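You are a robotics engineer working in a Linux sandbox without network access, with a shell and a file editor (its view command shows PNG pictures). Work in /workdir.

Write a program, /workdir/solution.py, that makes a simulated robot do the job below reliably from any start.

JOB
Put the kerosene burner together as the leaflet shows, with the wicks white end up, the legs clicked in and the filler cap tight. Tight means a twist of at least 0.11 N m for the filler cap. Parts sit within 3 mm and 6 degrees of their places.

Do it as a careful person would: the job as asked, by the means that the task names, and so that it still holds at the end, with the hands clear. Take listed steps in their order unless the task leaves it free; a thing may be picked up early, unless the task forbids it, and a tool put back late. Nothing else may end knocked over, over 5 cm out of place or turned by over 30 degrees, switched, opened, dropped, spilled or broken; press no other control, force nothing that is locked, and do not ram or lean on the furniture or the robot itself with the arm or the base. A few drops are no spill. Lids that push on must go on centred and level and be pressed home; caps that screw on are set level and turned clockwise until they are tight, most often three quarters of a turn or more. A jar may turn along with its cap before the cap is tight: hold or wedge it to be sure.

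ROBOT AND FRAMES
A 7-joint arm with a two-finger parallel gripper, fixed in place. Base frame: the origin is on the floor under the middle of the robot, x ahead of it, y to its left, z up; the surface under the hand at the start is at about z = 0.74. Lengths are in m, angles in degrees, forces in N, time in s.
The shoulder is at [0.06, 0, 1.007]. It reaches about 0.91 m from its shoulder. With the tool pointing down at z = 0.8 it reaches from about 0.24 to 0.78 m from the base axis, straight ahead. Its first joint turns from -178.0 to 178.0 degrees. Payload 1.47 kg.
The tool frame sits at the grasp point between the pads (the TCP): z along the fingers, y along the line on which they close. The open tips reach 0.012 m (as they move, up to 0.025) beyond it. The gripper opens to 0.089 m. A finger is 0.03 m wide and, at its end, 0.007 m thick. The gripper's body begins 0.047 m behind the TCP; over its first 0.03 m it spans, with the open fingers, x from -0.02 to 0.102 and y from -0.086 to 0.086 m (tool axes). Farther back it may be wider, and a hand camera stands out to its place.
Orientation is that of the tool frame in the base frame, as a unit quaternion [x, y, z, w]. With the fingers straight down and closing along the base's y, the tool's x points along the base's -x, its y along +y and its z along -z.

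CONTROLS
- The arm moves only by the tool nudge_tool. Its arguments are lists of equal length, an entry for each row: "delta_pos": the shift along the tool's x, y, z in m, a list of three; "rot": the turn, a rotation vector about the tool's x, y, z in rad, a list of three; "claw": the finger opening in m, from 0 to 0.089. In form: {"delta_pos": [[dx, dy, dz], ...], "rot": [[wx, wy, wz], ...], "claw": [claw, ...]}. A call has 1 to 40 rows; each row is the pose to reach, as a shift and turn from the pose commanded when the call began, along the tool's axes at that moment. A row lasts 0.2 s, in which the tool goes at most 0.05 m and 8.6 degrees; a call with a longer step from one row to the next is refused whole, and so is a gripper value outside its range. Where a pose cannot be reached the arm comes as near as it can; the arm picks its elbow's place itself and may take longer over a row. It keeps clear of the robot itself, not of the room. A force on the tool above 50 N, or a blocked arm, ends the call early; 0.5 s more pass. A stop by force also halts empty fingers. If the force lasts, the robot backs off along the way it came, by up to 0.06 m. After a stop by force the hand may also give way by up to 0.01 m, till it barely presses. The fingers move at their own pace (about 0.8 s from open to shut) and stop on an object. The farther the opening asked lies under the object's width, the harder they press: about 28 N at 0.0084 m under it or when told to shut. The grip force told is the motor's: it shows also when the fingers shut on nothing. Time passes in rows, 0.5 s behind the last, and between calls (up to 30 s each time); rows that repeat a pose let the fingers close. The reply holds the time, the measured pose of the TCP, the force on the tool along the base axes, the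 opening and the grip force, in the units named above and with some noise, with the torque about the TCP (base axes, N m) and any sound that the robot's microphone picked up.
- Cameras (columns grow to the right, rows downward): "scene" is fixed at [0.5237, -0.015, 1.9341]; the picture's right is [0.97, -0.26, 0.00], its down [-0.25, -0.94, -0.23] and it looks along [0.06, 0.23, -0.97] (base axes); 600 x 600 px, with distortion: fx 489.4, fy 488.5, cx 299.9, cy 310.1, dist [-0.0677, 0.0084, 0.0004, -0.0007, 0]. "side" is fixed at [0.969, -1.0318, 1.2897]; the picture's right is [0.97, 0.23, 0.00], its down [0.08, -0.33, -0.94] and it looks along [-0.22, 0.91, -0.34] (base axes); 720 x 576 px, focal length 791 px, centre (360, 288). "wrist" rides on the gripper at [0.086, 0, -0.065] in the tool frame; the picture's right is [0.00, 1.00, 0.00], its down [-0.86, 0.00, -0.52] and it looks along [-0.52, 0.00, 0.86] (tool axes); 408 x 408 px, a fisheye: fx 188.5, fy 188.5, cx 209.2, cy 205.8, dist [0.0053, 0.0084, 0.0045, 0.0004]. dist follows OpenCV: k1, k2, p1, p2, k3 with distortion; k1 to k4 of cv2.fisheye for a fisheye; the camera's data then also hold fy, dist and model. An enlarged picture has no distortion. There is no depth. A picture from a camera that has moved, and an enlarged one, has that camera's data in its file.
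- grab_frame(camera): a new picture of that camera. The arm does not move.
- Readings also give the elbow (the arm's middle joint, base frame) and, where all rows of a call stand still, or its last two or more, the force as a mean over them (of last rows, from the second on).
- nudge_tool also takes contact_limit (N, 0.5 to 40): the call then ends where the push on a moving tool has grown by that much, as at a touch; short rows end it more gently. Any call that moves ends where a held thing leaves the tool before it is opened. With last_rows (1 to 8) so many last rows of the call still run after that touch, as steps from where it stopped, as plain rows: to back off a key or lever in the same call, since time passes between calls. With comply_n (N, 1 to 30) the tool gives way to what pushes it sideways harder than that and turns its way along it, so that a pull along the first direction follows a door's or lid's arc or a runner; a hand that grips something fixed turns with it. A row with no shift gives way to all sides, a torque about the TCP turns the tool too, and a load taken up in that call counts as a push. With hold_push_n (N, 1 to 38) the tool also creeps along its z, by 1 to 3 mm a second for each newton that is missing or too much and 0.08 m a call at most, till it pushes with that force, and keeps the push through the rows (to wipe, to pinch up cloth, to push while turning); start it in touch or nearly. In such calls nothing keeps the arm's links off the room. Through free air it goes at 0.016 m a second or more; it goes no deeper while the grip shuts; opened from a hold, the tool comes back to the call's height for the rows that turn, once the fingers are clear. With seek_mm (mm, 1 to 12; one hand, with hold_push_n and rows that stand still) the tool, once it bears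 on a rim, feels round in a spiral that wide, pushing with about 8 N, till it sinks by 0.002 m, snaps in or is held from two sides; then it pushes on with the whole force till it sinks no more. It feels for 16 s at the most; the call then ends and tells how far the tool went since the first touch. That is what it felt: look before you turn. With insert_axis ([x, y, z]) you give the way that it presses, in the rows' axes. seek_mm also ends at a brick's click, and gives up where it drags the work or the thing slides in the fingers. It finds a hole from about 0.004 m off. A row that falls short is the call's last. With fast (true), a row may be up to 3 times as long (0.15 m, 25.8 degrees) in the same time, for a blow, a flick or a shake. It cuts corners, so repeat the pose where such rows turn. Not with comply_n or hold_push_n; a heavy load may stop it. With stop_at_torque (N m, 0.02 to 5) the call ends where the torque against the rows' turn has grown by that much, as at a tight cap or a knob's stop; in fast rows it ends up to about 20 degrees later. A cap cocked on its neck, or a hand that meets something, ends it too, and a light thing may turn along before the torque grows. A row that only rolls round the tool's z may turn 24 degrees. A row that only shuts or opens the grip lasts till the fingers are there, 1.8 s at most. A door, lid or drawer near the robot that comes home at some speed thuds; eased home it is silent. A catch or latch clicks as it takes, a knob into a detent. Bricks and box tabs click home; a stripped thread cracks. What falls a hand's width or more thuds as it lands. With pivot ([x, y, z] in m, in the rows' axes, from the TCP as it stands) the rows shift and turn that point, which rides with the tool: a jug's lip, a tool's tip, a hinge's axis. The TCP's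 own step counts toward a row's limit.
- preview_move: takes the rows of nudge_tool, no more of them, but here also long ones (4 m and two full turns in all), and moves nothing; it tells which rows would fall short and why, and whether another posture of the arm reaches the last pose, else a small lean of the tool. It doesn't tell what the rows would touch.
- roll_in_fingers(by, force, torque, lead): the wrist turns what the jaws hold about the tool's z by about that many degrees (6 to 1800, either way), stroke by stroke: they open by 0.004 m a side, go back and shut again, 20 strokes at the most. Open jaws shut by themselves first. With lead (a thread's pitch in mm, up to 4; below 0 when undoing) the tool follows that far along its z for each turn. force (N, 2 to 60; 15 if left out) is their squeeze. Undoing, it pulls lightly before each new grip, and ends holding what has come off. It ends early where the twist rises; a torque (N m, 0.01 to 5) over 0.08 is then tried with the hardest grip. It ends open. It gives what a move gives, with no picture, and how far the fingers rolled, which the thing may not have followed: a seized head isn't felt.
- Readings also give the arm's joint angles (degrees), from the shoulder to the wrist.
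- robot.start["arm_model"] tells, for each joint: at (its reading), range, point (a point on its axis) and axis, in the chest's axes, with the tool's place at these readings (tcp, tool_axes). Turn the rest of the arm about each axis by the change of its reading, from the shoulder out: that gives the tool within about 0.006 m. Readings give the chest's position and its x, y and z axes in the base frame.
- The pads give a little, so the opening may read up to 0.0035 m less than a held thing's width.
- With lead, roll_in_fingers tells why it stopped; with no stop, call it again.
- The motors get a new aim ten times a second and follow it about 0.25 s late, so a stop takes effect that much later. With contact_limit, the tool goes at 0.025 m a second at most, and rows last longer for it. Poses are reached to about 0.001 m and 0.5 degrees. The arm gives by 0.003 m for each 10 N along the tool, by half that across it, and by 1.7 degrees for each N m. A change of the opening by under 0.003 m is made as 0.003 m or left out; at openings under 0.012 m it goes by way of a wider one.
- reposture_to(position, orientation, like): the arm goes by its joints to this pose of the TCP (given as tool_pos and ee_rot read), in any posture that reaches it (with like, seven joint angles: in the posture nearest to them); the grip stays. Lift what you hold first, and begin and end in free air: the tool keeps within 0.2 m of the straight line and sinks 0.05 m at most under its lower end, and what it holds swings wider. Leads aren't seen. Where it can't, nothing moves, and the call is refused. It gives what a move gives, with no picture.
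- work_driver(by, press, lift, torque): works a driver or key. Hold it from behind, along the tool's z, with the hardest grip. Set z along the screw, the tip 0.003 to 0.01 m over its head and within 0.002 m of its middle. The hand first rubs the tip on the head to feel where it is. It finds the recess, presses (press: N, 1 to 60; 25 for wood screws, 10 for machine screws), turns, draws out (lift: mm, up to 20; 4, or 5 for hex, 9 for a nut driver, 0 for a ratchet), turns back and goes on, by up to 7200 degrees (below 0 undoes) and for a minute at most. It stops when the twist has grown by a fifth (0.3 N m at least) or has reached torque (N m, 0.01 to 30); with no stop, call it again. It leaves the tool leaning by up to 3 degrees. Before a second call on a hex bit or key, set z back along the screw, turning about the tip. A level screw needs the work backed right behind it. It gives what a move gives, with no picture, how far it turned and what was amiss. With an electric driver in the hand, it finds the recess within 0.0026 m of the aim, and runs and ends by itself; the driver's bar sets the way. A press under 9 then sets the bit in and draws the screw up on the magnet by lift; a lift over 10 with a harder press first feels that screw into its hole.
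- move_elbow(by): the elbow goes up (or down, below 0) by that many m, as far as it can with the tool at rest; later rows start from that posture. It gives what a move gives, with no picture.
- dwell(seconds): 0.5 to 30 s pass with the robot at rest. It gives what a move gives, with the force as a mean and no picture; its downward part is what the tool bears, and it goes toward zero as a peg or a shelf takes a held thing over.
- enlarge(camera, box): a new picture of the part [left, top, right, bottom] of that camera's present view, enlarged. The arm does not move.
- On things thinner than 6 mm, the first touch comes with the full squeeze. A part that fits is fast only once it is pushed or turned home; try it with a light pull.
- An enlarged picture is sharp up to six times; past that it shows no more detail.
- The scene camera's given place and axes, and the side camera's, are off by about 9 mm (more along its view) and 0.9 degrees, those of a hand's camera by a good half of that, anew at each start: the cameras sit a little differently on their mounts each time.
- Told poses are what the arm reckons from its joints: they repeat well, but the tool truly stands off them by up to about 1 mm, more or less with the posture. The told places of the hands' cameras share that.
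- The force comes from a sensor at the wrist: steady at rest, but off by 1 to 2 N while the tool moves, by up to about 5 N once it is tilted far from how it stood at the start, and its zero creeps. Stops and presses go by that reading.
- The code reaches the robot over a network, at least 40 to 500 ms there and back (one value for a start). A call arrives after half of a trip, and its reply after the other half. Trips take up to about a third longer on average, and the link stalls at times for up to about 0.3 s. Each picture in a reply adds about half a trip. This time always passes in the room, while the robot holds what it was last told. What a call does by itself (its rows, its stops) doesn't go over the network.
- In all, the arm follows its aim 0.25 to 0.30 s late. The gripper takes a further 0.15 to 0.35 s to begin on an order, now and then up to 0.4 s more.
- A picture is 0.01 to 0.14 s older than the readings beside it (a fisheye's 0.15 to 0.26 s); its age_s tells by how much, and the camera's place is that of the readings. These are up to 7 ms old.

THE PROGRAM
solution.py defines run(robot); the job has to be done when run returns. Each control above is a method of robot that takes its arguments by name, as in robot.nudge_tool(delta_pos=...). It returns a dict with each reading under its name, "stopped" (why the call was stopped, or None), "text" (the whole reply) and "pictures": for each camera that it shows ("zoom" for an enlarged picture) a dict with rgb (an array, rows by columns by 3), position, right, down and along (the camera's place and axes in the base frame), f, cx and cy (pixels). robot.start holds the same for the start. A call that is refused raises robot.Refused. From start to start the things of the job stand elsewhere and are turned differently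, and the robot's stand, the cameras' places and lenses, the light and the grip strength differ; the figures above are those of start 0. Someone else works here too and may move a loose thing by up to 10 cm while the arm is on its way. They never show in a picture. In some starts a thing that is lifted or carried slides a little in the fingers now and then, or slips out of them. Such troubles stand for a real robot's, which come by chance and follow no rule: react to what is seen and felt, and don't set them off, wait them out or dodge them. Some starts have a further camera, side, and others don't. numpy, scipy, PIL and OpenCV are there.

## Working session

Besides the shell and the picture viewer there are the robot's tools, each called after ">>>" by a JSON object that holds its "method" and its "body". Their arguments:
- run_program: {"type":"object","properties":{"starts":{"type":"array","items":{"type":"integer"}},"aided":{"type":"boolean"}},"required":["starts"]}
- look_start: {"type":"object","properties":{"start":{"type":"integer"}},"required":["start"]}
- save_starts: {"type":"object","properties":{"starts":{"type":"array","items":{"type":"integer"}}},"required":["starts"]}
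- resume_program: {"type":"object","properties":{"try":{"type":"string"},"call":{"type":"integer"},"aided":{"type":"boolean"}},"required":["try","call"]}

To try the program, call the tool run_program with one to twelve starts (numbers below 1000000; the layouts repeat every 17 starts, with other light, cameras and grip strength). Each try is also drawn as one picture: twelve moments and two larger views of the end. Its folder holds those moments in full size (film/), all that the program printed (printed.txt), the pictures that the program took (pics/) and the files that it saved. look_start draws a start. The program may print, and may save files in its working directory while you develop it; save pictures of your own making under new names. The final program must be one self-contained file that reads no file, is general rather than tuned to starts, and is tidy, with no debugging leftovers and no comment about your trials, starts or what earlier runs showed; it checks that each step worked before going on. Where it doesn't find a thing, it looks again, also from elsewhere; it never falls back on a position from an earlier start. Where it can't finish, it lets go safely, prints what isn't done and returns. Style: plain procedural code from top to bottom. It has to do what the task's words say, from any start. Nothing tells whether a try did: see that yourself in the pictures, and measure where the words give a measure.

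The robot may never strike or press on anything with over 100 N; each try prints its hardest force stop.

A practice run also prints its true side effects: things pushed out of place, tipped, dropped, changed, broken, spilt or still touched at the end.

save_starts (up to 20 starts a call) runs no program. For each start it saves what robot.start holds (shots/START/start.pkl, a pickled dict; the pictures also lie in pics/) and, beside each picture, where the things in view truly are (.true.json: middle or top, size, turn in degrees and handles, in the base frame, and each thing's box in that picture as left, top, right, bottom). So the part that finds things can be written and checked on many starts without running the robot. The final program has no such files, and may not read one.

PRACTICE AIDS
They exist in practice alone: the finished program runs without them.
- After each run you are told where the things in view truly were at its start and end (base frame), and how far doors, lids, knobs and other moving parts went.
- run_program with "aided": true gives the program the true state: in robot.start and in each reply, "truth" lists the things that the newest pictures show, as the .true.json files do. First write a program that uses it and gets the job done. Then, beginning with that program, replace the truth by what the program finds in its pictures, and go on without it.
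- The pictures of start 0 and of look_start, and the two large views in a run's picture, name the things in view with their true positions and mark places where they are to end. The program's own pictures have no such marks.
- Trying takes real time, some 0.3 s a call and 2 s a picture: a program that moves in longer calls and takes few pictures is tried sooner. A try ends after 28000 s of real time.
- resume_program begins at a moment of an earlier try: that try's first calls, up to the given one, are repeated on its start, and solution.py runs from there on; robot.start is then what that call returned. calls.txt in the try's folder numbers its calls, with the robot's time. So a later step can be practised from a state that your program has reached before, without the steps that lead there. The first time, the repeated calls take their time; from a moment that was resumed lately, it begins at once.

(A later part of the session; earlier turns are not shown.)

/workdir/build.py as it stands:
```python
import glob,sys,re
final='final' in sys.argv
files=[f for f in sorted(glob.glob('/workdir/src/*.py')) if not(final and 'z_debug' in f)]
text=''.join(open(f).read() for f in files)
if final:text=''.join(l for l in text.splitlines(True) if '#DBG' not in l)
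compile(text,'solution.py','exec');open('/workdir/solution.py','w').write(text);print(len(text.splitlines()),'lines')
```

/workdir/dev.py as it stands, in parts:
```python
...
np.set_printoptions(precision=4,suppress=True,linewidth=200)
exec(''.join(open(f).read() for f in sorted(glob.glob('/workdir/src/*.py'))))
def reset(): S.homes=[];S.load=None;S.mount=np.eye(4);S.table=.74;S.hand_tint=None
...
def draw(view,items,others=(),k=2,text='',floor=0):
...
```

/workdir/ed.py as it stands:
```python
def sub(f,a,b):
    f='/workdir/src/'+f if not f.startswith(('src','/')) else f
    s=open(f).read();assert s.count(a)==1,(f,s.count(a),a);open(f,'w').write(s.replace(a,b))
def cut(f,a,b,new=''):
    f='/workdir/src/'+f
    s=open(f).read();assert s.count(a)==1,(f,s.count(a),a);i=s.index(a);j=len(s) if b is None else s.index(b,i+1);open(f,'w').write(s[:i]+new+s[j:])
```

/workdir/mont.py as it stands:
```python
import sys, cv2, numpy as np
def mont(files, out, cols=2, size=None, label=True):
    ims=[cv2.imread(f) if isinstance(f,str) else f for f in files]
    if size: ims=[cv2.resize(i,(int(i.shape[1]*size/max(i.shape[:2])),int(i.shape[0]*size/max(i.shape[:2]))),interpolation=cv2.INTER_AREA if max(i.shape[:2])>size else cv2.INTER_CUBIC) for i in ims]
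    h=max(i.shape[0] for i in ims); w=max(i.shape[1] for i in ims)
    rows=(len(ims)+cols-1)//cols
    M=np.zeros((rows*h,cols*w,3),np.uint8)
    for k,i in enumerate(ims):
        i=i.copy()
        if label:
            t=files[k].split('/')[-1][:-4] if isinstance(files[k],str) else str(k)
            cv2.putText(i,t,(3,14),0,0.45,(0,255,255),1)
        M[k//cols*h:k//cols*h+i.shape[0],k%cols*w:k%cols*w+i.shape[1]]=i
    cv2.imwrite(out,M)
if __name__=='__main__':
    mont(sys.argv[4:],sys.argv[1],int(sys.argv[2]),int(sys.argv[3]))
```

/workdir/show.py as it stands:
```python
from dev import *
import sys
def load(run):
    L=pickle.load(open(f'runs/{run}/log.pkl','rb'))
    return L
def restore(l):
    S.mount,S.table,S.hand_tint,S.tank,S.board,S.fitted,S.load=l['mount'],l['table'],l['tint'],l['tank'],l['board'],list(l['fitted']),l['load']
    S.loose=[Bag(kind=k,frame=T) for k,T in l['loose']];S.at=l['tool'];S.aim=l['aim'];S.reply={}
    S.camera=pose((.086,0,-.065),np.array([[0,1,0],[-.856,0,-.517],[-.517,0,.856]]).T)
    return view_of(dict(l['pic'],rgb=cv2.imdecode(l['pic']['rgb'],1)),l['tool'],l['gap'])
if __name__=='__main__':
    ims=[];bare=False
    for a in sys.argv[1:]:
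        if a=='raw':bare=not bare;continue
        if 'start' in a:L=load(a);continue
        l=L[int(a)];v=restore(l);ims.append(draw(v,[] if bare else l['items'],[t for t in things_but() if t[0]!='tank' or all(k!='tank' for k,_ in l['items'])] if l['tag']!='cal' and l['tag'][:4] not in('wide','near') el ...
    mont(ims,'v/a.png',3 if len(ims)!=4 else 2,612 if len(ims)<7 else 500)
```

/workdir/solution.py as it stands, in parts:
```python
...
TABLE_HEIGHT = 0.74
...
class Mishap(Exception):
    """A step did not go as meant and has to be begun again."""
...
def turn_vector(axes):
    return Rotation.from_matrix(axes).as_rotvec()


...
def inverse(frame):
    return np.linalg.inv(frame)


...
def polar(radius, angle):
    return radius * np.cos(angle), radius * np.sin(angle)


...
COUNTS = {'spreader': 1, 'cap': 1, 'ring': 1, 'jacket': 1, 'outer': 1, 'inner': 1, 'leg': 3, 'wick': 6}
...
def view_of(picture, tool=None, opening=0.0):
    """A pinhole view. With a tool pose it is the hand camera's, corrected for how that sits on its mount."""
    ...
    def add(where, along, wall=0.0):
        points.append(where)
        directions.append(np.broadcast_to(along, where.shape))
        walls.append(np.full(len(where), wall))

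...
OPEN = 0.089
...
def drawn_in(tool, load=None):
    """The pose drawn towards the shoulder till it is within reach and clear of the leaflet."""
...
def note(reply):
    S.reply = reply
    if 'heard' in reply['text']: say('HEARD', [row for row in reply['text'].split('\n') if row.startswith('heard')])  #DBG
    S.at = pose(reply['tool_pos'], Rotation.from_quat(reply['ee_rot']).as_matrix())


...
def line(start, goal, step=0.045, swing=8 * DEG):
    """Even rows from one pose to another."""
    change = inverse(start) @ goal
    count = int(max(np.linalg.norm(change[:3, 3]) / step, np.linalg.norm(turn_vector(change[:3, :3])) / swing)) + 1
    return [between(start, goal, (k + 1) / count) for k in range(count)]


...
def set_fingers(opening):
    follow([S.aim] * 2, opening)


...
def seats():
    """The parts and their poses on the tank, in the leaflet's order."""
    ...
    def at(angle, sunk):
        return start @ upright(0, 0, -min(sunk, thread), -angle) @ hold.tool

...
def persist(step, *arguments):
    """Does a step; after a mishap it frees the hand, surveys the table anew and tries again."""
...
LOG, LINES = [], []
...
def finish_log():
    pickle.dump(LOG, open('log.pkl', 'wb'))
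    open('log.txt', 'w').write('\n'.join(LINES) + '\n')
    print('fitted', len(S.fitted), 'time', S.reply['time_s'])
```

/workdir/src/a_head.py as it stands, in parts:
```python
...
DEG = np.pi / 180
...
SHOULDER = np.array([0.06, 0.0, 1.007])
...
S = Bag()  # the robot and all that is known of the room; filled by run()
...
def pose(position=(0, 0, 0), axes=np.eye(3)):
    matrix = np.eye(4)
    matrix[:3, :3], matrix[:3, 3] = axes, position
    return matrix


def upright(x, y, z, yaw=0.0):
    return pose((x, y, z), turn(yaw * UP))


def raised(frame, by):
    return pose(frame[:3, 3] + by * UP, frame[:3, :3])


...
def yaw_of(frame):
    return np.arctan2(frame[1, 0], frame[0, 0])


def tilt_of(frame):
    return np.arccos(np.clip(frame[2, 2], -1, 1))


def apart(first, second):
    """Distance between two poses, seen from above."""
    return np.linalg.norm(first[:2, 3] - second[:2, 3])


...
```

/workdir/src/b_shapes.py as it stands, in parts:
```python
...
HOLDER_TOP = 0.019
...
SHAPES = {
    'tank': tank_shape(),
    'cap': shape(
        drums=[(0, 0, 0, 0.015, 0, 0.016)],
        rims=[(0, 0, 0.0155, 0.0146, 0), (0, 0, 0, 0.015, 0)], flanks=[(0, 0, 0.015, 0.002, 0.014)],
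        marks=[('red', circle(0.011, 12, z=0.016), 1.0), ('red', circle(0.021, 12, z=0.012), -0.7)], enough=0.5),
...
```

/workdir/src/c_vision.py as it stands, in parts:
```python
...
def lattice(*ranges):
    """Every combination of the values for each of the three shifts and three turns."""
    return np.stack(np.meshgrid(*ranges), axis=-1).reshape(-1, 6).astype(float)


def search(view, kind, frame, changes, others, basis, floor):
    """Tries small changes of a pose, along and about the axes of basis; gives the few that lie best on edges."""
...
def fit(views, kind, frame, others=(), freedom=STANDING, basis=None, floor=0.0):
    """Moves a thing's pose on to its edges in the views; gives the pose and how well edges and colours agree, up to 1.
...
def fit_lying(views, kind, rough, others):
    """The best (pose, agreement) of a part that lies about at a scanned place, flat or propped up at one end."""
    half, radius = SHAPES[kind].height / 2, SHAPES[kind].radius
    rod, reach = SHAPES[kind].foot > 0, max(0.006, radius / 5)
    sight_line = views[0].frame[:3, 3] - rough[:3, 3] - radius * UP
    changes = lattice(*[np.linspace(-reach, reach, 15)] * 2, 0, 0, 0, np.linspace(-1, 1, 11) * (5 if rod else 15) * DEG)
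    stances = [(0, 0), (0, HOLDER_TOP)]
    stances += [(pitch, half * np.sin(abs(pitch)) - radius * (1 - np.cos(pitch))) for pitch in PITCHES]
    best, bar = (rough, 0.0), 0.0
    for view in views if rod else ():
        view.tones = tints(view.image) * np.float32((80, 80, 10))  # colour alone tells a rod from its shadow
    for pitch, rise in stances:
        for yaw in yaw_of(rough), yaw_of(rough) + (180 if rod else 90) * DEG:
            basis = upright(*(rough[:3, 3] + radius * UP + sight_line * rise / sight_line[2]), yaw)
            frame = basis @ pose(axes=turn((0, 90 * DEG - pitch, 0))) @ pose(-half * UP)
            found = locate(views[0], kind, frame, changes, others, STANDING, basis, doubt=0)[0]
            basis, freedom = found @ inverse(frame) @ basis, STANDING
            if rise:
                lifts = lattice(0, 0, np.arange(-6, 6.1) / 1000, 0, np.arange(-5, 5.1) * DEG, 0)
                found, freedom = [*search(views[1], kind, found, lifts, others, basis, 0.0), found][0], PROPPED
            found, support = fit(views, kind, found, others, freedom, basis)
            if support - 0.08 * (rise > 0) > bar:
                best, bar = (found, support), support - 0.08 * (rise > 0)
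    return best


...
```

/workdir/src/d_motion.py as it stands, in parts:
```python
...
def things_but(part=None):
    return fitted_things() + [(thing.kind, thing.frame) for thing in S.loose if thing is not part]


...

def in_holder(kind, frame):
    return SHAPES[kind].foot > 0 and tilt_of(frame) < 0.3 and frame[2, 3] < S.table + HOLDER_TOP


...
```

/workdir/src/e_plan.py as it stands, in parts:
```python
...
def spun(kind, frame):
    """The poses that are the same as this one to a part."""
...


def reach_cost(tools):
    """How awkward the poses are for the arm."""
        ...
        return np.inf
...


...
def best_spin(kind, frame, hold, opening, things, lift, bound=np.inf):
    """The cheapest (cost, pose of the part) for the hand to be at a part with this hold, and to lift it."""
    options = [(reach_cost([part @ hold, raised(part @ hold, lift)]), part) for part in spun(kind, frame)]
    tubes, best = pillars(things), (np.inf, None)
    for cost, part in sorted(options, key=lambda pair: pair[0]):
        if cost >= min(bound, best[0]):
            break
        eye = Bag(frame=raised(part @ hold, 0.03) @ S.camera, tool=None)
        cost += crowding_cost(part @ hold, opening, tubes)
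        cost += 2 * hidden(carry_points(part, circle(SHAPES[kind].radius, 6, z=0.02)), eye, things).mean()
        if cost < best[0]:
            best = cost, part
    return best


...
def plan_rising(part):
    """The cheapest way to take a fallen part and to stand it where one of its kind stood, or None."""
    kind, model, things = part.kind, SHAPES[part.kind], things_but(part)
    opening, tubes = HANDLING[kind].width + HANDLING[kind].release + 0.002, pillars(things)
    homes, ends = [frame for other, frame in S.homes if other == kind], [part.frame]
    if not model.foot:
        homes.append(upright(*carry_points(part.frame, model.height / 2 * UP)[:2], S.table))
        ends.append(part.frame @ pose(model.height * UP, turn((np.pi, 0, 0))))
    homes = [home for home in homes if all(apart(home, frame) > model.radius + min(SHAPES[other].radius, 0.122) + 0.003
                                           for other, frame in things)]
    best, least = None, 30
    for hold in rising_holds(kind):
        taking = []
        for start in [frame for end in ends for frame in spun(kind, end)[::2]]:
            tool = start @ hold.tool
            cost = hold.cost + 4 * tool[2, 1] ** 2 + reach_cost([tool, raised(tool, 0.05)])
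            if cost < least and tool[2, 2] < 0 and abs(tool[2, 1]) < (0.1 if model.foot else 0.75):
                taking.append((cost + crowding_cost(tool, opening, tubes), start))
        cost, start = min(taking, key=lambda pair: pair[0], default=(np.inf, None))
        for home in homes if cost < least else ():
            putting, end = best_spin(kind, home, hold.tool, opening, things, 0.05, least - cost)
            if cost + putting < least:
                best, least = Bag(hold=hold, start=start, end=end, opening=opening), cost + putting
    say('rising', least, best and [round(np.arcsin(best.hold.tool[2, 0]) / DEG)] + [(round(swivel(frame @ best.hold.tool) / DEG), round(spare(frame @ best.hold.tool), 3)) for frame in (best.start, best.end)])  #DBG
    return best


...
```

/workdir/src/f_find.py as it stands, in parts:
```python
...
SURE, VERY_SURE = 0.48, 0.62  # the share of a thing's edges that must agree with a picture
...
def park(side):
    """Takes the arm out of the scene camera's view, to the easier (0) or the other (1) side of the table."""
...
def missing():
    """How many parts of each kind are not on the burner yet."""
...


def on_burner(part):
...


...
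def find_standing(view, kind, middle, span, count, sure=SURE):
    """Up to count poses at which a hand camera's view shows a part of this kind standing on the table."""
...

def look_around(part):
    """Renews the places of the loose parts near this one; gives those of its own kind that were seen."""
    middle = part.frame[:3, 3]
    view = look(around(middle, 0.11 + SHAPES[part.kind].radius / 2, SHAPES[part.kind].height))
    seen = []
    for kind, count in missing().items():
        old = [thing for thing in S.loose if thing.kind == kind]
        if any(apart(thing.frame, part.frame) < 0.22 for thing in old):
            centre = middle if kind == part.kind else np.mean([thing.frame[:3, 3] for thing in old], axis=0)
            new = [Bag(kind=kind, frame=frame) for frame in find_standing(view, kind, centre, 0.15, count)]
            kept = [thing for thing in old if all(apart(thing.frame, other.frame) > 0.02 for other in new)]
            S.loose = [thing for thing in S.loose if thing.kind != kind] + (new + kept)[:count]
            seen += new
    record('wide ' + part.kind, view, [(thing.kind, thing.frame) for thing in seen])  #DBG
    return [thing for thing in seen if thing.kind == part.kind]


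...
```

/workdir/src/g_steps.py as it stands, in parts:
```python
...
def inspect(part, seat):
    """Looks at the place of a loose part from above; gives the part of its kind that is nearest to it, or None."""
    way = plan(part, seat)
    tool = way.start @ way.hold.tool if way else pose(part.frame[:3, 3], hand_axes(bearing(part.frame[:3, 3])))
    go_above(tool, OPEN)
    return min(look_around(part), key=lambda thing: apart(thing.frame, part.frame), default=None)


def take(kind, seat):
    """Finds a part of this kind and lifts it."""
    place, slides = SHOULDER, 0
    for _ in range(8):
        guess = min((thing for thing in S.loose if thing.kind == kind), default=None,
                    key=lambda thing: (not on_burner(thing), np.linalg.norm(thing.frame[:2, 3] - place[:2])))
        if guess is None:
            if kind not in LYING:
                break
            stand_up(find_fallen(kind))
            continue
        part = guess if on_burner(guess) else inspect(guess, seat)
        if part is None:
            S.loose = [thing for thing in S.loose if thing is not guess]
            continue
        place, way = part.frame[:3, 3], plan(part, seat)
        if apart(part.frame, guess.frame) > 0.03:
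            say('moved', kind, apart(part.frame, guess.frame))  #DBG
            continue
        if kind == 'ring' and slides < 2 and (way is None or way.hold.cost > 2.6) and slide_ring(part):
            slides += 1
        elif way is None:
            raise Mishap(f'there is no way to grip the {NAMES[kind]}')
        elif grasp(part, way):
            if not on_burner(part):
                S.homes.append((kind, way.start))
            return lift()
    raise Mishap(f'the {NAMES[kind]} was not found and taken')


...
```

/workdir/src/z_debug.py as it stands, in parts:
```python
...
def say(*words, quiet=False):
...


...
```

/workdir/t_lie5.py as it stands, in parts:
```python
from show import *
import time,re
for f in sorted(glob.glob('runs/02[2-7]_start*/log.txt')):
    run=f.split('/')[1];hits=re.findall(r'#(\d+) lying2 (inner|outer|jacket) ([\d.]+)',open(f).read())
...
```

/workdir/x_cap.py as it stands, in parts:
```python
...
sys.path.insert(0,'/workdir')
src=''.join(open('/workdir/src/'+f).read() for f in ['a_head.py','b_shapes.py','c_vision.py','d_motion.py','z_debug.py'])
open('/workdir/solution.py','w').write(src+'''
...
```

```bash
cd /workdir && python3 - <<'E'
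from ed import *
sub('c_vision.py',"""    rod, reach = SHAPES[kind].foot > 0, max(0.006, radius / 5)
""","""    rod = SHAPES[kind].foot > 0
""")
sub('c_vision.py',"""    changes = lattice(*[np.linspace(-reach, reach, 15)] * 2, 0, 0, 0, np.linspace(-1, 1, 11) * (5 if rod else 15) * DEG)
""","""    shifts = np.linspace(-0.006, 0.006, 15) if rod else np.linspace(-0.014, 0.014, 21)
    changes = lattice(shifts, shifts, 0, 0, 0, np.linspace(-1, 1, 11) * (5 if rod else 15) * DEG)
""")
E
sed -i 's/runs\/02\[2-7\]_start\*/runs\/0*_start*/' t_lie5.py; python3 t_lie5.py 2>&1 | grep -v "outer 0.00 -> 0.00"
```

```text
start1 13 inner 0.55 -> 0.44 tilt 90 moved [-0. -0. -1.] from rough [-3.  1.] 7 t 4.5
start1 29 jacket 0.69 -> 0.45 tilt 90 moved [ 1. -1. -1.] from rough [-12.  -3.] -1 t 4.6
start3 13 inner 0.61 -> 0.51 tilt 90 moved [-0. -1. -1.] from rough [-5.  1.] 2 t 4.0
start3 28 outer 0.10 -> 0.16 tilt 90 moved [-4. -8.  7.] from rough [ -6. -15.] -82 t 4.2
start3 34 jacket 0.00 -> 0.00 tilt 0 moved [-3. -0.  0.] from rough [0. 0.] -66 t 1.6
start3 36 jacket 0.00 -> 0.00 tilt 0 moved [ 1. -0.  0.] from rough [0. 0.] -84 t 3.1
start3 38 jacket 0.15 -> 0.21 tilt 113 moved [-39.  28.  18.] from rough [-39.  30.] -74 t 3.5
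start4 13 inner 0.65 -> 0.61 tilt 90 moved [-0. -1. -0.] from rough [-5. -0.] 2 t 3.3
start4 26 jacket 0.08 -> 0.22 tilt 90 moved [24.  6.  5.] from rough [13. 16.] 13 t 4.3
start4 28 jacket 0.31 -> 0.30 tilt 90 moved [ 2. -0.  8.] from rough [  9. -15.] 88 t 5.0
start8 13 inner 0.67 -> 0.49 tilt 90 moved [ 1. -0. -2.] from rough [-3. -2.] 2 t 4.1
start8 25 outer 0.67 -> 0.57 tilt 90 moved [-0. -0. -0.] from rough [-12. -11.] -13 t 5.5
start0 34 jacket 0.41 -> 0.41 tilt 90 moved [-0. -1. -0.] from rough [-12.   2.] -4 t 4.7
start10 13 inner 0.61 -> 0.63 tilt 90 moved [0. 0. 0.] from rough [-3.  1.] 5 t 3.2
start11 13 inner 0.51 -> 0.51 tilt 90 moved [ 0. -0. -0.] from rough [1. 7.] -1 t 3.2
start13 13 inner 0.64 -> 0.64 tilt 90 moved [0. 0. 0.] from rough [-1.  1.] 2 t 4.0
start13 34 jacket 0.00 -> 0.00 tilt 0 moved [0. 3. 0.] from rough [0. 0.] -42 t 2.5
start13 36 jacket 0.00 -> 0.00 tilt 0 moved [-2.  1.  0.] from rough [0. 0.] -60 t 2.4
start13 38 jacket 0.00 -> 0.10 tilt 90 moved [15.  6. 11.] from rough [16.  3.] 15 t 3.4
start5 16 inner 0.52 -> 0.52 tilt 90 moved [-0. -0. -0.] from rough [ 0. -2.] 1 t 3.7
start119 49 outer 0.05 -> 0.00 tilt 0 moved [-6. -1. -8.] from rough [0. 0.] -42 t 3.2
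start119 53 outer 0.00 -> 0.09 tilt 74 moved [ 6. -0. 16.] from rough [ 5. -1.] -74 t 2.7
start119 77 outer 0.00 -> 0.10 tilt 84 moved [-16.  -9.   9.] from rough [-16. -10.] -73 t 2.6
start121 93 inner 0.21 -> 0.70 tilt 111 moved [-7.  1. 13.] from rough [-14.   5.] -4 t 3.2
start121 95 inner 0.00 -> 0.17 tilt 92 moved [-14.  10.   6.] from rough [-14.  11.] 4 t 3.1
start121 97 inner 0.18 -> 0.37 tilt 100 moved [  1. -24.   7.] from rough [  1. -18.] -81 t 3.2
start121 112 inner 0.21 -> 0.74 tilt 111 moved [-6.  1. 12.] from rough [-12.   6.] -4 t 3.3
start121 114 inner 0.18 -> 0.32 tilt 100 moved [ -8. -11.  11.] from rough [-13.  -6.] -81 t 3.3
start121 116 inner 0.00 -> 0.24 tilt 55 moved [-24.   3.   4.] from rough [-24.   1.] 87 t 3.9
start121 131 inner 0.30 -> 0.67 tilt 111 moved [ 1.  4. 12.] from rough [-6.  7.] -4 t 3.6
start121 133 inner 0.12 -> 0.28 tilt 107 moved [-9. -9.  9.] from rough [-17. -13.] 77 t 4.0
start121 135 inner 0.00 -> 0.20 tilt 90 moved [-10.   7.  13.] from rough [-11.   8.] 3 t 3.7
start121 150 inner 0.32 -> 0.46 tilt 111 moved [-0.  2.  7.] from rough [-6.  7.] -3 t 3.6
start121 152 inner 0.00 -> 0.20 tilt 110 moved [-10.  11.   5.] from rough [-10.  11.] -5 t 3.5
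start121 154 inner 0.14 -> 0.40 tilt 100 moved [ -6. -12.   7.] from rough [ -5. -12.] -87 t 3.4
start121 159 outer 0.69 -> 0.75 tilt 90 moved [-0. -0.  0.] from rough [12. -3.] 81 t 7.1
```

```bash
cd /workdir && sed -i "s#sorted(glob.glob('/workdir/src/\*.py'))#sorted(glob.glob(__import__('os').environ.get('SRC','/workdir/src')+'/*.py'))#" dev.py && SRC=/workdir/old/src_027 python3 t_lie5.py 2>&1 | grep -v "0.00 -> 0.00" | cut -c1-60 | head -20; ls runs | cut -c1-3 | uniq | tr '\n' ' '
```

```text
start1 13 inner 0.55 -> 0.44 tilt 90 moved [-0. -0. -1.] fro
start1 29 jacket 0.69 -> 0.43 tilt 90 moved [ 1. -1. -1.] fr
start3 13 inner 0.61 -> 0.51 tilt 90 moved [-0. -1. -1.] fro
start3 28 outer 0.10 -> 0.10 tilt 90 moved [ 3. 16.  7.] fro
start3 38 jacket 0.15 -> 0.00 tilt 0 moved [ -0.  -2. -13.] 
start4 13 inner 0.65 -> 0.60 tilt 90 moved [-0. -1. -0.] fro
start4 26 jacket 0.08 -> 0.18 tilt 90 moved [-1.  2.  5.] fr
start4 28 jacket 0.31 -> 0.29 tilt 90 moved [4. 1. 8.] from 
start8 13 inner 0.67 -> 0.48 tilt 90 moved [ 1. -0. -2.] fro
start8 25 outer 0.67 -> 0.30 tilt 90 moved [ 3. 10. -0.] fro
start0 34 jacket 0.41 -> 0.41 tilt 90 moved [-0. -1. -0.] fr
start10 13 inner 0.61 -> 0.63 tilt 90 moved [0. 0. 0.] from 
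start11 13 inner 0.51 -> 0.51 tilt 90 moved [0. 0. 0.] from 
start13 13 inner 0.64 -> 0.64 tilt 90 moved [0. 0. 0.] from 
start5 16 inner 0.52 -> 0.52 tilt 90 moved [-0.  0.  0.] fro
start119 49 outer 0.05 -> 0.00 tilt 0 moved [-6. -1. -8.] fr
start121 93 inner 0.21 -> 0.24 tilt 90 moved [-0.  0. -0.] f
start121 97 inner 0.18 -> 0.09 tilt 90 moved [ -3. -13.   0.
start121 112 inner 0.21 -> 0.18 tilt 90 moved [ 1. -1. -0.] 
start121 114 inner 0.18 -> 0.14 tilt 90 moved [ 1. -1. -0.] 
002 003 004 005 006 007 009 010 011 012 013 014 015 016 017 018 019 020 021 022 023 024 025 026 027 
```

```bash
cd /workdir && grep -h "lying2 \(leg\|wick\)" runs/02[1-7]_start*/log.txt | awk '$5>0.25{print $4,$5,$6}' | sort | uniq -c | tr '\n' ';'; echo; sed -n '/DROP leg/,$p' runs/027_start117/log.txt | cut -c1-150 | head -50
```

```text
      1 leg 0.55 101.37;      1 leg 0.56 89.77;      1 leg 0.57 100.98;      1 leg 0.59 101.22;      1 leg 0.65 102.80;      1 leg 0.69 101.11;
[655] DROP leg 0.03
[655] MISHAP dropped leg
[658] #77 scene
[658] survey [('ring', [0.872, -0.049]), ('leg', [0.65, -0.116]), ('leg', [0.667, -0.136]), ('leg', [0.641, -0.1]), ('wick', [0.32, 0.242]), ('wick', 
[673]   find leg [0.26, 0.45, 0.68, 0.03, 0.55]
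[673] #78 wide leg
[673] moved leg 0.07
[683]   find leg [0.51, 0.86, 0.18, 0.42, 0.19]
[683] #79 wide leg
[686] #80 near leg 0.79 [-1.7  3.6  0. ]
[690] MISSED leg [ 0.6 -0.2 17.4]
[696]   find leg [0.7, 0.91, 0.1, 0.3, 0.19]
[696] #81 wide leg
[698] #82 near leg 0.87 [ 2.1 -2.1 -0. ]
[703] MISSED leg [ 0.8 -0.5 14.4]
[708]   find leg [0.88, 0.81, 0.17, 0.34, 0.15]
[708] #83 wide leg
[711] #84 near leg 0.95 [ 0.287 -0.439 -0.06 ]
[716] MISSED leg [ 1.2  0.  16.1]
[722]   find leg [0.7, 0.84, 0.17, 0.33, 0.17]
[722] #85 wide leg
[725] #86 near leg 0.76 [-0.256  0.732  0.031]
[730] MISSED leg [ 0.7 -0.2 16.1]
[736]   find leg [0.84, 0.85, 0.16, 0.32, 0.14]
[736] #87 wide leg
[739] #88 near leg 0.74 [-0.36   1.432 -0.025]
[746] gripped leg 0.0149 21.90 lean 20
[754] #89 high leg tank 0.78 [-0.6 -0. ] -0.0
[756] #90 low leg tank 0.74 [0.5 0.3] -0.0
[761] insert leg True short 9.7 [-0.3, 0.1, 1.0] 0.0149
[764] push 18 short -0.3 [-0.6, -1.3, 12.5]
[767] HEARD ['heard: snap']
[767] push 21 short -20.0 [-0.9, -2.8, 15.2]
[778]   find leg [0.81, 0.15, 0.45, 0.25]
[778] #91 wide leg
[778] moved leg 0.10
[782]   find ring [0.12, 0.08, 0.11]
[782]   find leg [0.86, 0.26, 0.48, 0.22]
[782] #92 wide leg
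[785] #93 near leg 0.95 [ 0.241 -0.035 -0.091]
[792] gripped leg 0.0149 21.90 lean 5
[802] #94 high leg tank 0.84 [-0.1  0.4] 0.2
[804] #95 low leg tank 0.82 [-0.1 -0.3] 0.0
[810] insert leg True short 0.6 [0.5, -0.6, 1.2] 0.0149
[813] HEARD ['heard: snap']
[813] push 18 short -7.7 [-0.8, -3.2, 18.3]
[825]   find leg [0.18, 0.29, 0.2]
[825] #96 wide leg
[825] lying? leg 0.90 [0.673, -0.153]
[834] #97 lying1 leg [0.664, -0.105]
```

```bash
cd /workdir && python3 - <<'E'
from ed import *
sub('c_vision.py',"""    best, bar = (rough, 0.0), 0.0
    for view in views if rod""","""    fits = []
    for view in views if rod""")
sub('c_vision.py',"""            if support - 0.08 * (rise > 0) > bar:
                best, bar = (found, support), support - 0.08 * (rise > 0)
    return best
""","""            fits.append((found, support - 0.08 * (rise > 0)))
    return max(fits, key=lambda pair: pair[1])


LEANING = (0.003, 0.003, 0.002, 0.06, 0.06, 1e-4)


def fit_leaning(view, kind, home, others):
    \"\"\"The best (pose, agreement) of a rod that has dropped back on to its hole and leans there.\"\"\"
    floor, basis = S.table + HOLDER_TOP, pose((*home[:2, 3], S.table + HOLDER_TOP))
    leans = np.arange(-0.045, 0.0451, 0.0015) / 0.12
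    fits = []
    for rise in (0.002, 0.007, 0.012):
        changes = lattice(*[(-0.002, 0, 0.002)] * 2, 0, leans, leans, 0)
        for start in search(view, kind, raised(home, rise), changes, others, basis, floor):
            fits.append(fit([view], kind, start, others, LEANING, basis, floor))
    return max(fits, key=lambda pair: pair[1], default=(home, 0.0))
""")
E
cat > t_lean.py <<'E'
from show import *
import time
ims=[]
args=sys.argv[1:]
for a in args:
    if 'start' in a:
        run=a;L=load(a);st=int(a.split('start')[1]);homes=[l['items'][0][1] for l in L if l['tag']=='near leg'][:1]
        w=[l for l in L if l['tag']=='wide leg'][0];homes=[f for k,f in w['items'] if k=='leg'];continue
    l=L[int(a)];v=restore(l);res=[]
    for h in homes:
        t=time.time();F,s=fit_leaning(v,'leg',h,[x for x in things_but() if x[0]!='leg'])
        res.append((F,s));print(run,a,l['tag'],'s %.2f tilt %.1f'%(s,tilt_of(F)/DEG),((F-h)[:3,3]*1e3).round(1),'t %.1f'%(time.time()-t))
    ims.append(draw(v,[('leg',F) for F,s in res if s>.4],k=1.5,text=a+' '+' '.join('%.2f'%s for F,s in res)))
mont(ims[:8],'v/a.png',4,440)
E
grep -n "wide leg\|near leg\|DROP leg" runs/027_start121/log.txt | cut -c1-60 | tr '\n' ';'; echo; python3 t_lean.py 027_start117 78 79 85 91 96 027_start121 234 254
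```

```text
367:[1359] #174 wide leg;368:[1362] #175 near leg 0.93 [ 0.    -0.467  0.035];370:[1375] DROP leg 0.05;375:[1389] #177 wide leg;376:[1392] #178 near leg 0.95 [0.399 0.103 0.029];385:[1428] #181 wide leg;390:[1432] #182 wide leg;391:[1435] #183 near leg 0.95 [ 0.411 -0.052  0.064];400:[1475] #186 wide leg;415:[1541] #194 wide leg;454:[1669] #214 wide leg;493:[1798] #234 wide leg;532:[1922] #254 wide leg;
027_start117 78 wide leg s 0.72 tilt 0.9 [0.5 0.2 2. ] t 1.3
027_start117 78 wide leg s 0.65 tilt 2.2 [ 1.7 -3.4  1.8] t 1.1
027_start117 78 wide leg s 0.86 tilt 17.3 [-0.8 -0.8  3. ] t 1.5
027_start117 79 wide leg s 0.79 tilt 1.6 [-0.1  1.2  0.8] t 2.1
027_start117 79 wide leg s 0.86 tilt 0.2 [0.1 1.1 0.9] t 1.6
027_start117 79 wide leg s 0.81 tilt 17.9 [-2.5  0.6  2.5] t 1.2
027_start117 85 wide leg s 0.81 tilt 0.6 [-0.   0.9  1. ] t 1.3
027_start117 85 wide leg s 0.84 tilt 0.2 [0.1 1.2 1.3] t 1.3
027_start117 85 wide leg s 0.49 tilt 25.2 [-1.5  3.7  3.5] t 1.3
027_start117 91 wide leg s 0.09 tilt 17.6 [-1.7 -1.1  2.7] t 1.3
027_start117 91 wide leg s 0.87 tilt 1.9 [-1.7 -2.5  0.1] t 1.3
027_start117 91 wide leg s 0.92 tilt 17.0 [-4.9  2.   2.7] t 1.2
027_start117 96 wide leg s 0.09 tilt 17.8 [-2.2 -0.4  3.1] t 1.4
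027_start117 96 wide leg s 0.00 tilt 20.7 [-1.5 -3.4  2.6] t 1.3
027_start117 96 wide leg s 0.93 tilt 17.1 [-6.5 -1.4  2.5] t 1.2
027_start121 234 wide leg s 0.00 tilt 21.3 [ 0.5 -2.4 11.9] t 1.8
027_start121 234 wide leg s 0.87 tilt 9.4 [-0.  -2.6  0.9] t 1.8
027_start121 234 wide leg s 0.25 tilt 18.0 [-4.8 -1.4  2. ] t 1.9
027_start121 254 wide leg s 0.00 tilt 21.6 [-1.9 -7.1  2.7] t 1.8
027_start121 254 wide leg s 0.88 tilt 9.4 [ 0.5 -2.6  1. ] t 1.3
027_start121 254 wide leg s 0.24 tilt 17.4 [-4.3 -1.5  2. ] t 1.3
```

View /workdir/v/a.png

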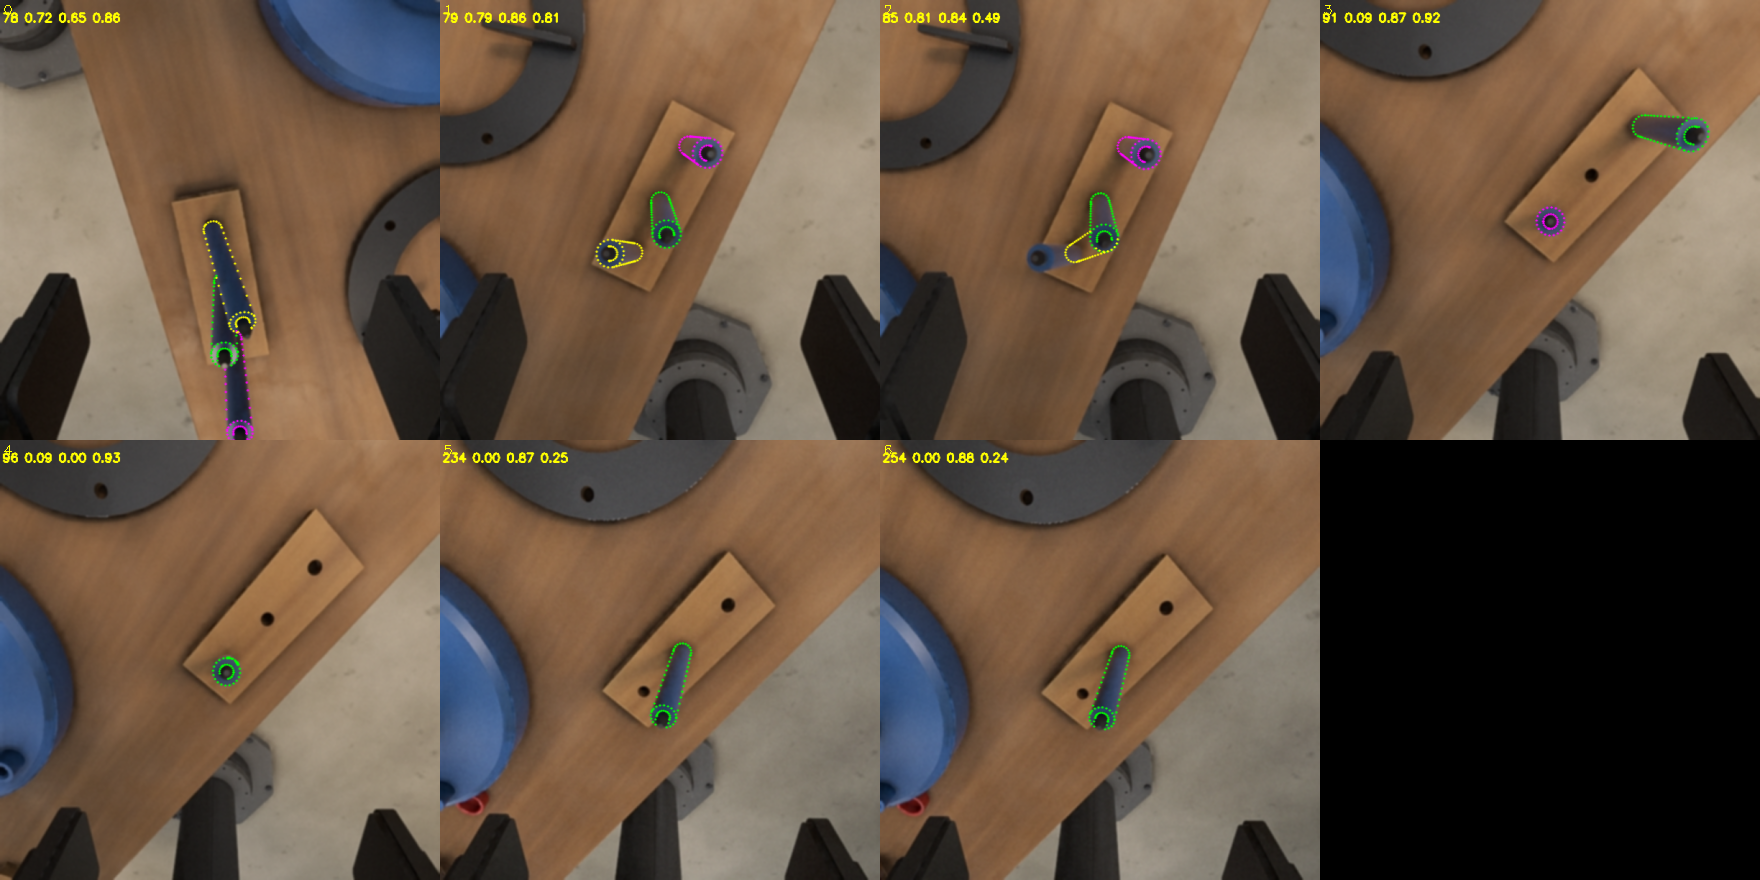

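```bash
cd /workdir && python3 - <<'E'
from ed import *
sub('c_vision.py',"""    floor, basis = S.table + HOLDER_TOP, pose((*home[:2, 3], S.table + HOLDER_TOP))
    leans = np.arange(-0.045, 0.0451, 0.0015) / 0.12
    fits = []
    for rise in (0.002, 0.007, 0.012):
        changes = lattice(*[(-0.002, 0, 0.002)] * 2, 0, leans, leans, 0)
        for start in search(view, kind, raised(home, rise), changes, others, basis, floor):
            fits.append(fit([view], kind, start, others, LEANING, basis, floor))
    return""","""    floor, basis = S.table + HOLDER_TOP, pose((*home[:2, 3], S.table + HOLDER_TOP))
    changes = lattice(*[(-0.002, 0, 0.002)] * 2, 0, *[np.linspace(-22, 22, 61) * DEG] * 2, 0)
    fits = [fit([view], kind, start, others, LEANING, basis, floor) for rise in (0.002, 0.007, 0.012)
            for start in search(view, kind, raised(home, rise), changes, others, basis, floor)]
    return""")
sub('d_motion.py',"tilt_of(frame) < 0.3 and","tilt_of(frame) < 0.5 and")
sub('d_motion.py',"""def in_holder(kind, frame):""","""def homes_of(kind):
    \"\"\"The places from which parts of this kind were taken.\"\"\"
    return [frame for other, frame in S.homes if other == kind]


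def in_holder(kind, frame):""")
sub('e_plan.py',"homes, ends = [frame for other, frame in S.homes if other == kind], [part.frame]","homes, ends = homes_of(kind), [part.frame]")
sub('e_plan.py',"""    options = [(reach_cost([part @ hold, raised(part @ hold, lift)]), part) for part in spun(kind, frame)]
""","""    options = [(reach_cost([part @ hold, raised(part @ hold, lift)]) + 100 * (part @ hold)[2, 1] ** 2, part)
               for part in spun(kind, frame)]
""")
sub('f_find.py',"""def look_around(part):""","""def find_leaning(view, kind, standing):
    \"\"\"The pose, in a list, of a rod that leans in the hole from which the last of its kind was taken.\"\"\"
    others = [thing for thing in things_but() if thing[0] != kind]
    for home in homes_of(kind)[-1:] if SHAPES[kind].foot else ():
        if all(apart(home, frame) > 0.012 for frame in standing):
            frame, support = fit_leaning(view, kind, home, others + [(kind, frame) for frame in standing])
            say('  leaning', kind, support, tilt_of(frame) / DEG)  #DBG
            if support > VERY_SURE:
                return [frame]
    return []


def look_around(part):""")
sub('f_find.py',"""            new = [Bag(kind=kind, frame=frame) for frame in find_standing(view, kind, centre, 0.15, count)]
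""","""            frames = find_standing(view, kind, centre, 0.15, count)
            if kind == part.kind and len(frames) < count:
                frames += find_leaning(view, kind, frames)
            new = [Bag(kind=kind, frame=frame) for frame in frames]
""")
sub('g_steps.py',"""    \"\"\"Looks at the place of a loose part from above; gives the part of its kind that is nearest to it, or None.\"\"\"""",
"""    \"\"\"Looks at the place of a loose part from above; gives a leaning part of its kind, the nearest one, or None.\"\"\"""")
sub('g_steps.py',"""    return min(look_around(part), key=lambda thing: apart(thing.frame, part.frame), default=None)
""","""    return min(look_around(part), default=None,
               key=lambda thing: (tilt_of(thing.frame) < DEG, apart(thing.frame, part.frame)))
""")
sub('g_steps.py',"""    place, slides = SHOULDER, 0
""","""    place, slides = SHOULDER, 0
    if SHAPES[kind].foot and all(thing.kind != kind for thing in S.loose):
        S.loose += [Bag(kind=kind, frame=home) for home in homes_of(kind)[-1:]]
""")
sub('g_steps.py',"""            if not on_burner(part):
                S.homes""","""            if not on_burner(part):
                way.start = upright(*way.start[:2, 3], S.table + SHAPES[kind].foot, yaw_of(way.start))
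                S.homes""")
E
python3 t_lean.py 027_start117 78 91 027_start121 234; grep -n "find leg" runs/027_start121/log.txt | cut -c1-70| tr '\n' ';'; grep -n "DROP" runs/027_start1{17,21}/log.txt | grep "leg\|inner"; head -3 runs/027_start117/calls.txt
```

```text
027_start117 78 wide leg s 0.72 tilt 0.9 [0.5 0.2 2. ] t 1.9
027_start117 78 wide leg s 0.67 tilt 2.2 [ 1.9 -3.6  1.6] t 1.5
027_start117 78 wide leg s 0.88 tilt 17.2 [-0.8 -0.8  3. ] t 1.9
027_start117 91 wide leg s 0.08 tilt 17.6 [-1.5 -1.2  2.8] t 1.8
027_start117 91 wide leg s 0.87 tilt 1.9 [-1.7 -2.5  0.1] t 1.4
027_start117 91 wide leg s 0.92 tilt 16.1 [-2.9  2.1  2.5] t 1.2
027_start121 234 wide leg s 0.04 tilt 22.4 [-2.1 -6.4  3.1] t 1.8
027_start121 234 wide leg s 0.84 tilt 9.3 [ 0.1 -2.4  1.3] t 1.3
027_start121 234 wide leg s 0.21 tilt 16.8 [-2.9 -2.5  2. ] t 1.2
12:[61]   find leg [0.09, 0.31, 0.0, 0.0, 0.0];366:[1359]   find leg [0.79, 0.87, 0.84, 0.32, 0.53];374:[1389]   find leg [0.82, 0.84, 0.38, 0.35, 0.35];384:[1428]   find leg [0.9, 0.37, 0.2, 0.34];389:[1432]   find leg [0.82, 0.39, 0.28, 0.32];399:[1475]   find leg [0.35, 0.27, 0.44];414:[1541]   find leg [0.41, 0.13, 0.34];453:[1669]   find leg [0.46, 0.11, 0.29];492:[1798]   find leg [0.4, 0.11, 0.26];531:[1922]   find leg [0.48, 0.11, 0.46];runs/027_start117/log.txt:79:[281] DROP inner 0.03
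runs/027_start117/log.txt:179:[655] DROP leg 0.03
runs/027_start121/log.txt:199:[702] DROP inner 0.05
runs/027_start121/log.txt:370:[1375] DROP leg 0.05
1 3.8 s reposture_to
2 3.9 s enlarge
3 4.0 s enlarge
```

```bash
cd /workdir && python3 - <<'E'
from ed import *
cut('f_find.py','def find_leaning(','def look_around(','''def find_leaning(view, kind):
    """The pose, in a list, of a rod that was taken but has dropped back and leans in its hole."""
    homes = homes_of(kind)
    if not SHAPES[kind].foot or len(homes) + missing()[kind] <= COUNTS[kind]:
        return []
    frame, support = fit_leaning(view, kind, homes[-1], [thing for thing in things_but() if thing[0] != kind])
    say('  leaning', kind, support, tilt_of(frame) / DEG)  #DBG
    return [frame] if support > VERY_SURE and tilt_of(frame) > 3 * DEG else []


''')
sub('f_find.py',"""            frames = find_standing(view, kind, centre, 0.15, count)
            if kind == part.kind and len(frames) < count:
                frames += find_leaning(view, kind, frames)
""","""            frames = find_leaning(view, kind) if kind == part.kind else []
            frames += find_standing(view, kind, centre, 0.15, count - len(frames))
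""")
E
cat > x_drop3.py <<'E'


_lift, DROPS = lift, {}


def lift():
    _lift()
    kind = S.load[0]
    if DROPS.get(kind, 0) > 0 and hasattr(S.way, 'seat'):
        DROPS[kind] -= 1
        extra = RNG.uniform(0, 0.04)
        side = pose((*polar(RNG.uniform(0, 0.003), RNG.uniform(0, 7)), 0))
        rows = [inverse(S.aim) @ r for r in line(S.aim, side @ drawn_in(raised(S.aim, extra + 0.03), S.load), 0.012)]
        n = max(0, len(rows) - 4)
        S.load = None
        S.claw = S.reply['finger_gap'] + 0.0035
        note(S.robot.nudge_tool(delta_pos=[r[:3, 3].tolist() for r in rows], rot=[turn_vector(r[:3, :3]).tolist() for r in rows],
                                claw=[0.0 if i < n else S.claw for i in range(len(rows))]))
        S.aim = S.aim @ rows[-1]
        set_fingers(S.claw + 0.006)
        say('DROP', kind, extra)
        raise Mishap('dropped ' + kind)


def keep_truth():
    pass


def run(robot):
    global RNG
    vars(S).update(robot=robot, mount=np.eye(4), scene_error=np.eye(4), table=TABLE_HEIGHT, hand_tint=None,
                   tank=None, board=None, loose=[], fitted=[], homes=[], load=None, claw=OPEN, tight=False)
    note(robot.start)
    S.aim = S.at.copy()
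    S.camera = inverse(S.at) @ view_of(robot.start['pictures']['wrist']).told
    RNG = np.random.default_rng(int(robot.start['pictures']['scene']['rgb'].sum()))
    import builtins
    shown = builtins.print
    globals()['print'] = lambda *a: None
    persist(learn_camera)
    failed, report = set(), []
    todo = seats()
    for kind, seat in [todo[i] for i in (1, 2, 11, 12, 13)]:
        if kind in failed:
            continue
        DROPS[kind] = 1 if kind == 'wick' else 2
        first = len(LINES)
        try:
            persist(put_on, kind, seat)
        except Mishap:
            failed.add(kind)
            say('FAILED', kind)
        mine = LINES[first:]
        report.append(f"{kind}:{sum('MISHAP' in l for l in mine)}m{sum('] rising' in l for l in mine)}r{sum('MISSED' in l for l in mine)}x" + '!FAIL' * (kind in failed))
    shown(' '.join(report))
    park(0)
    finish_log()
E
python3 build.py && cat x_drop3.py >> solution.py && python3 -c "import solution"
```

```text
1875 lines
```

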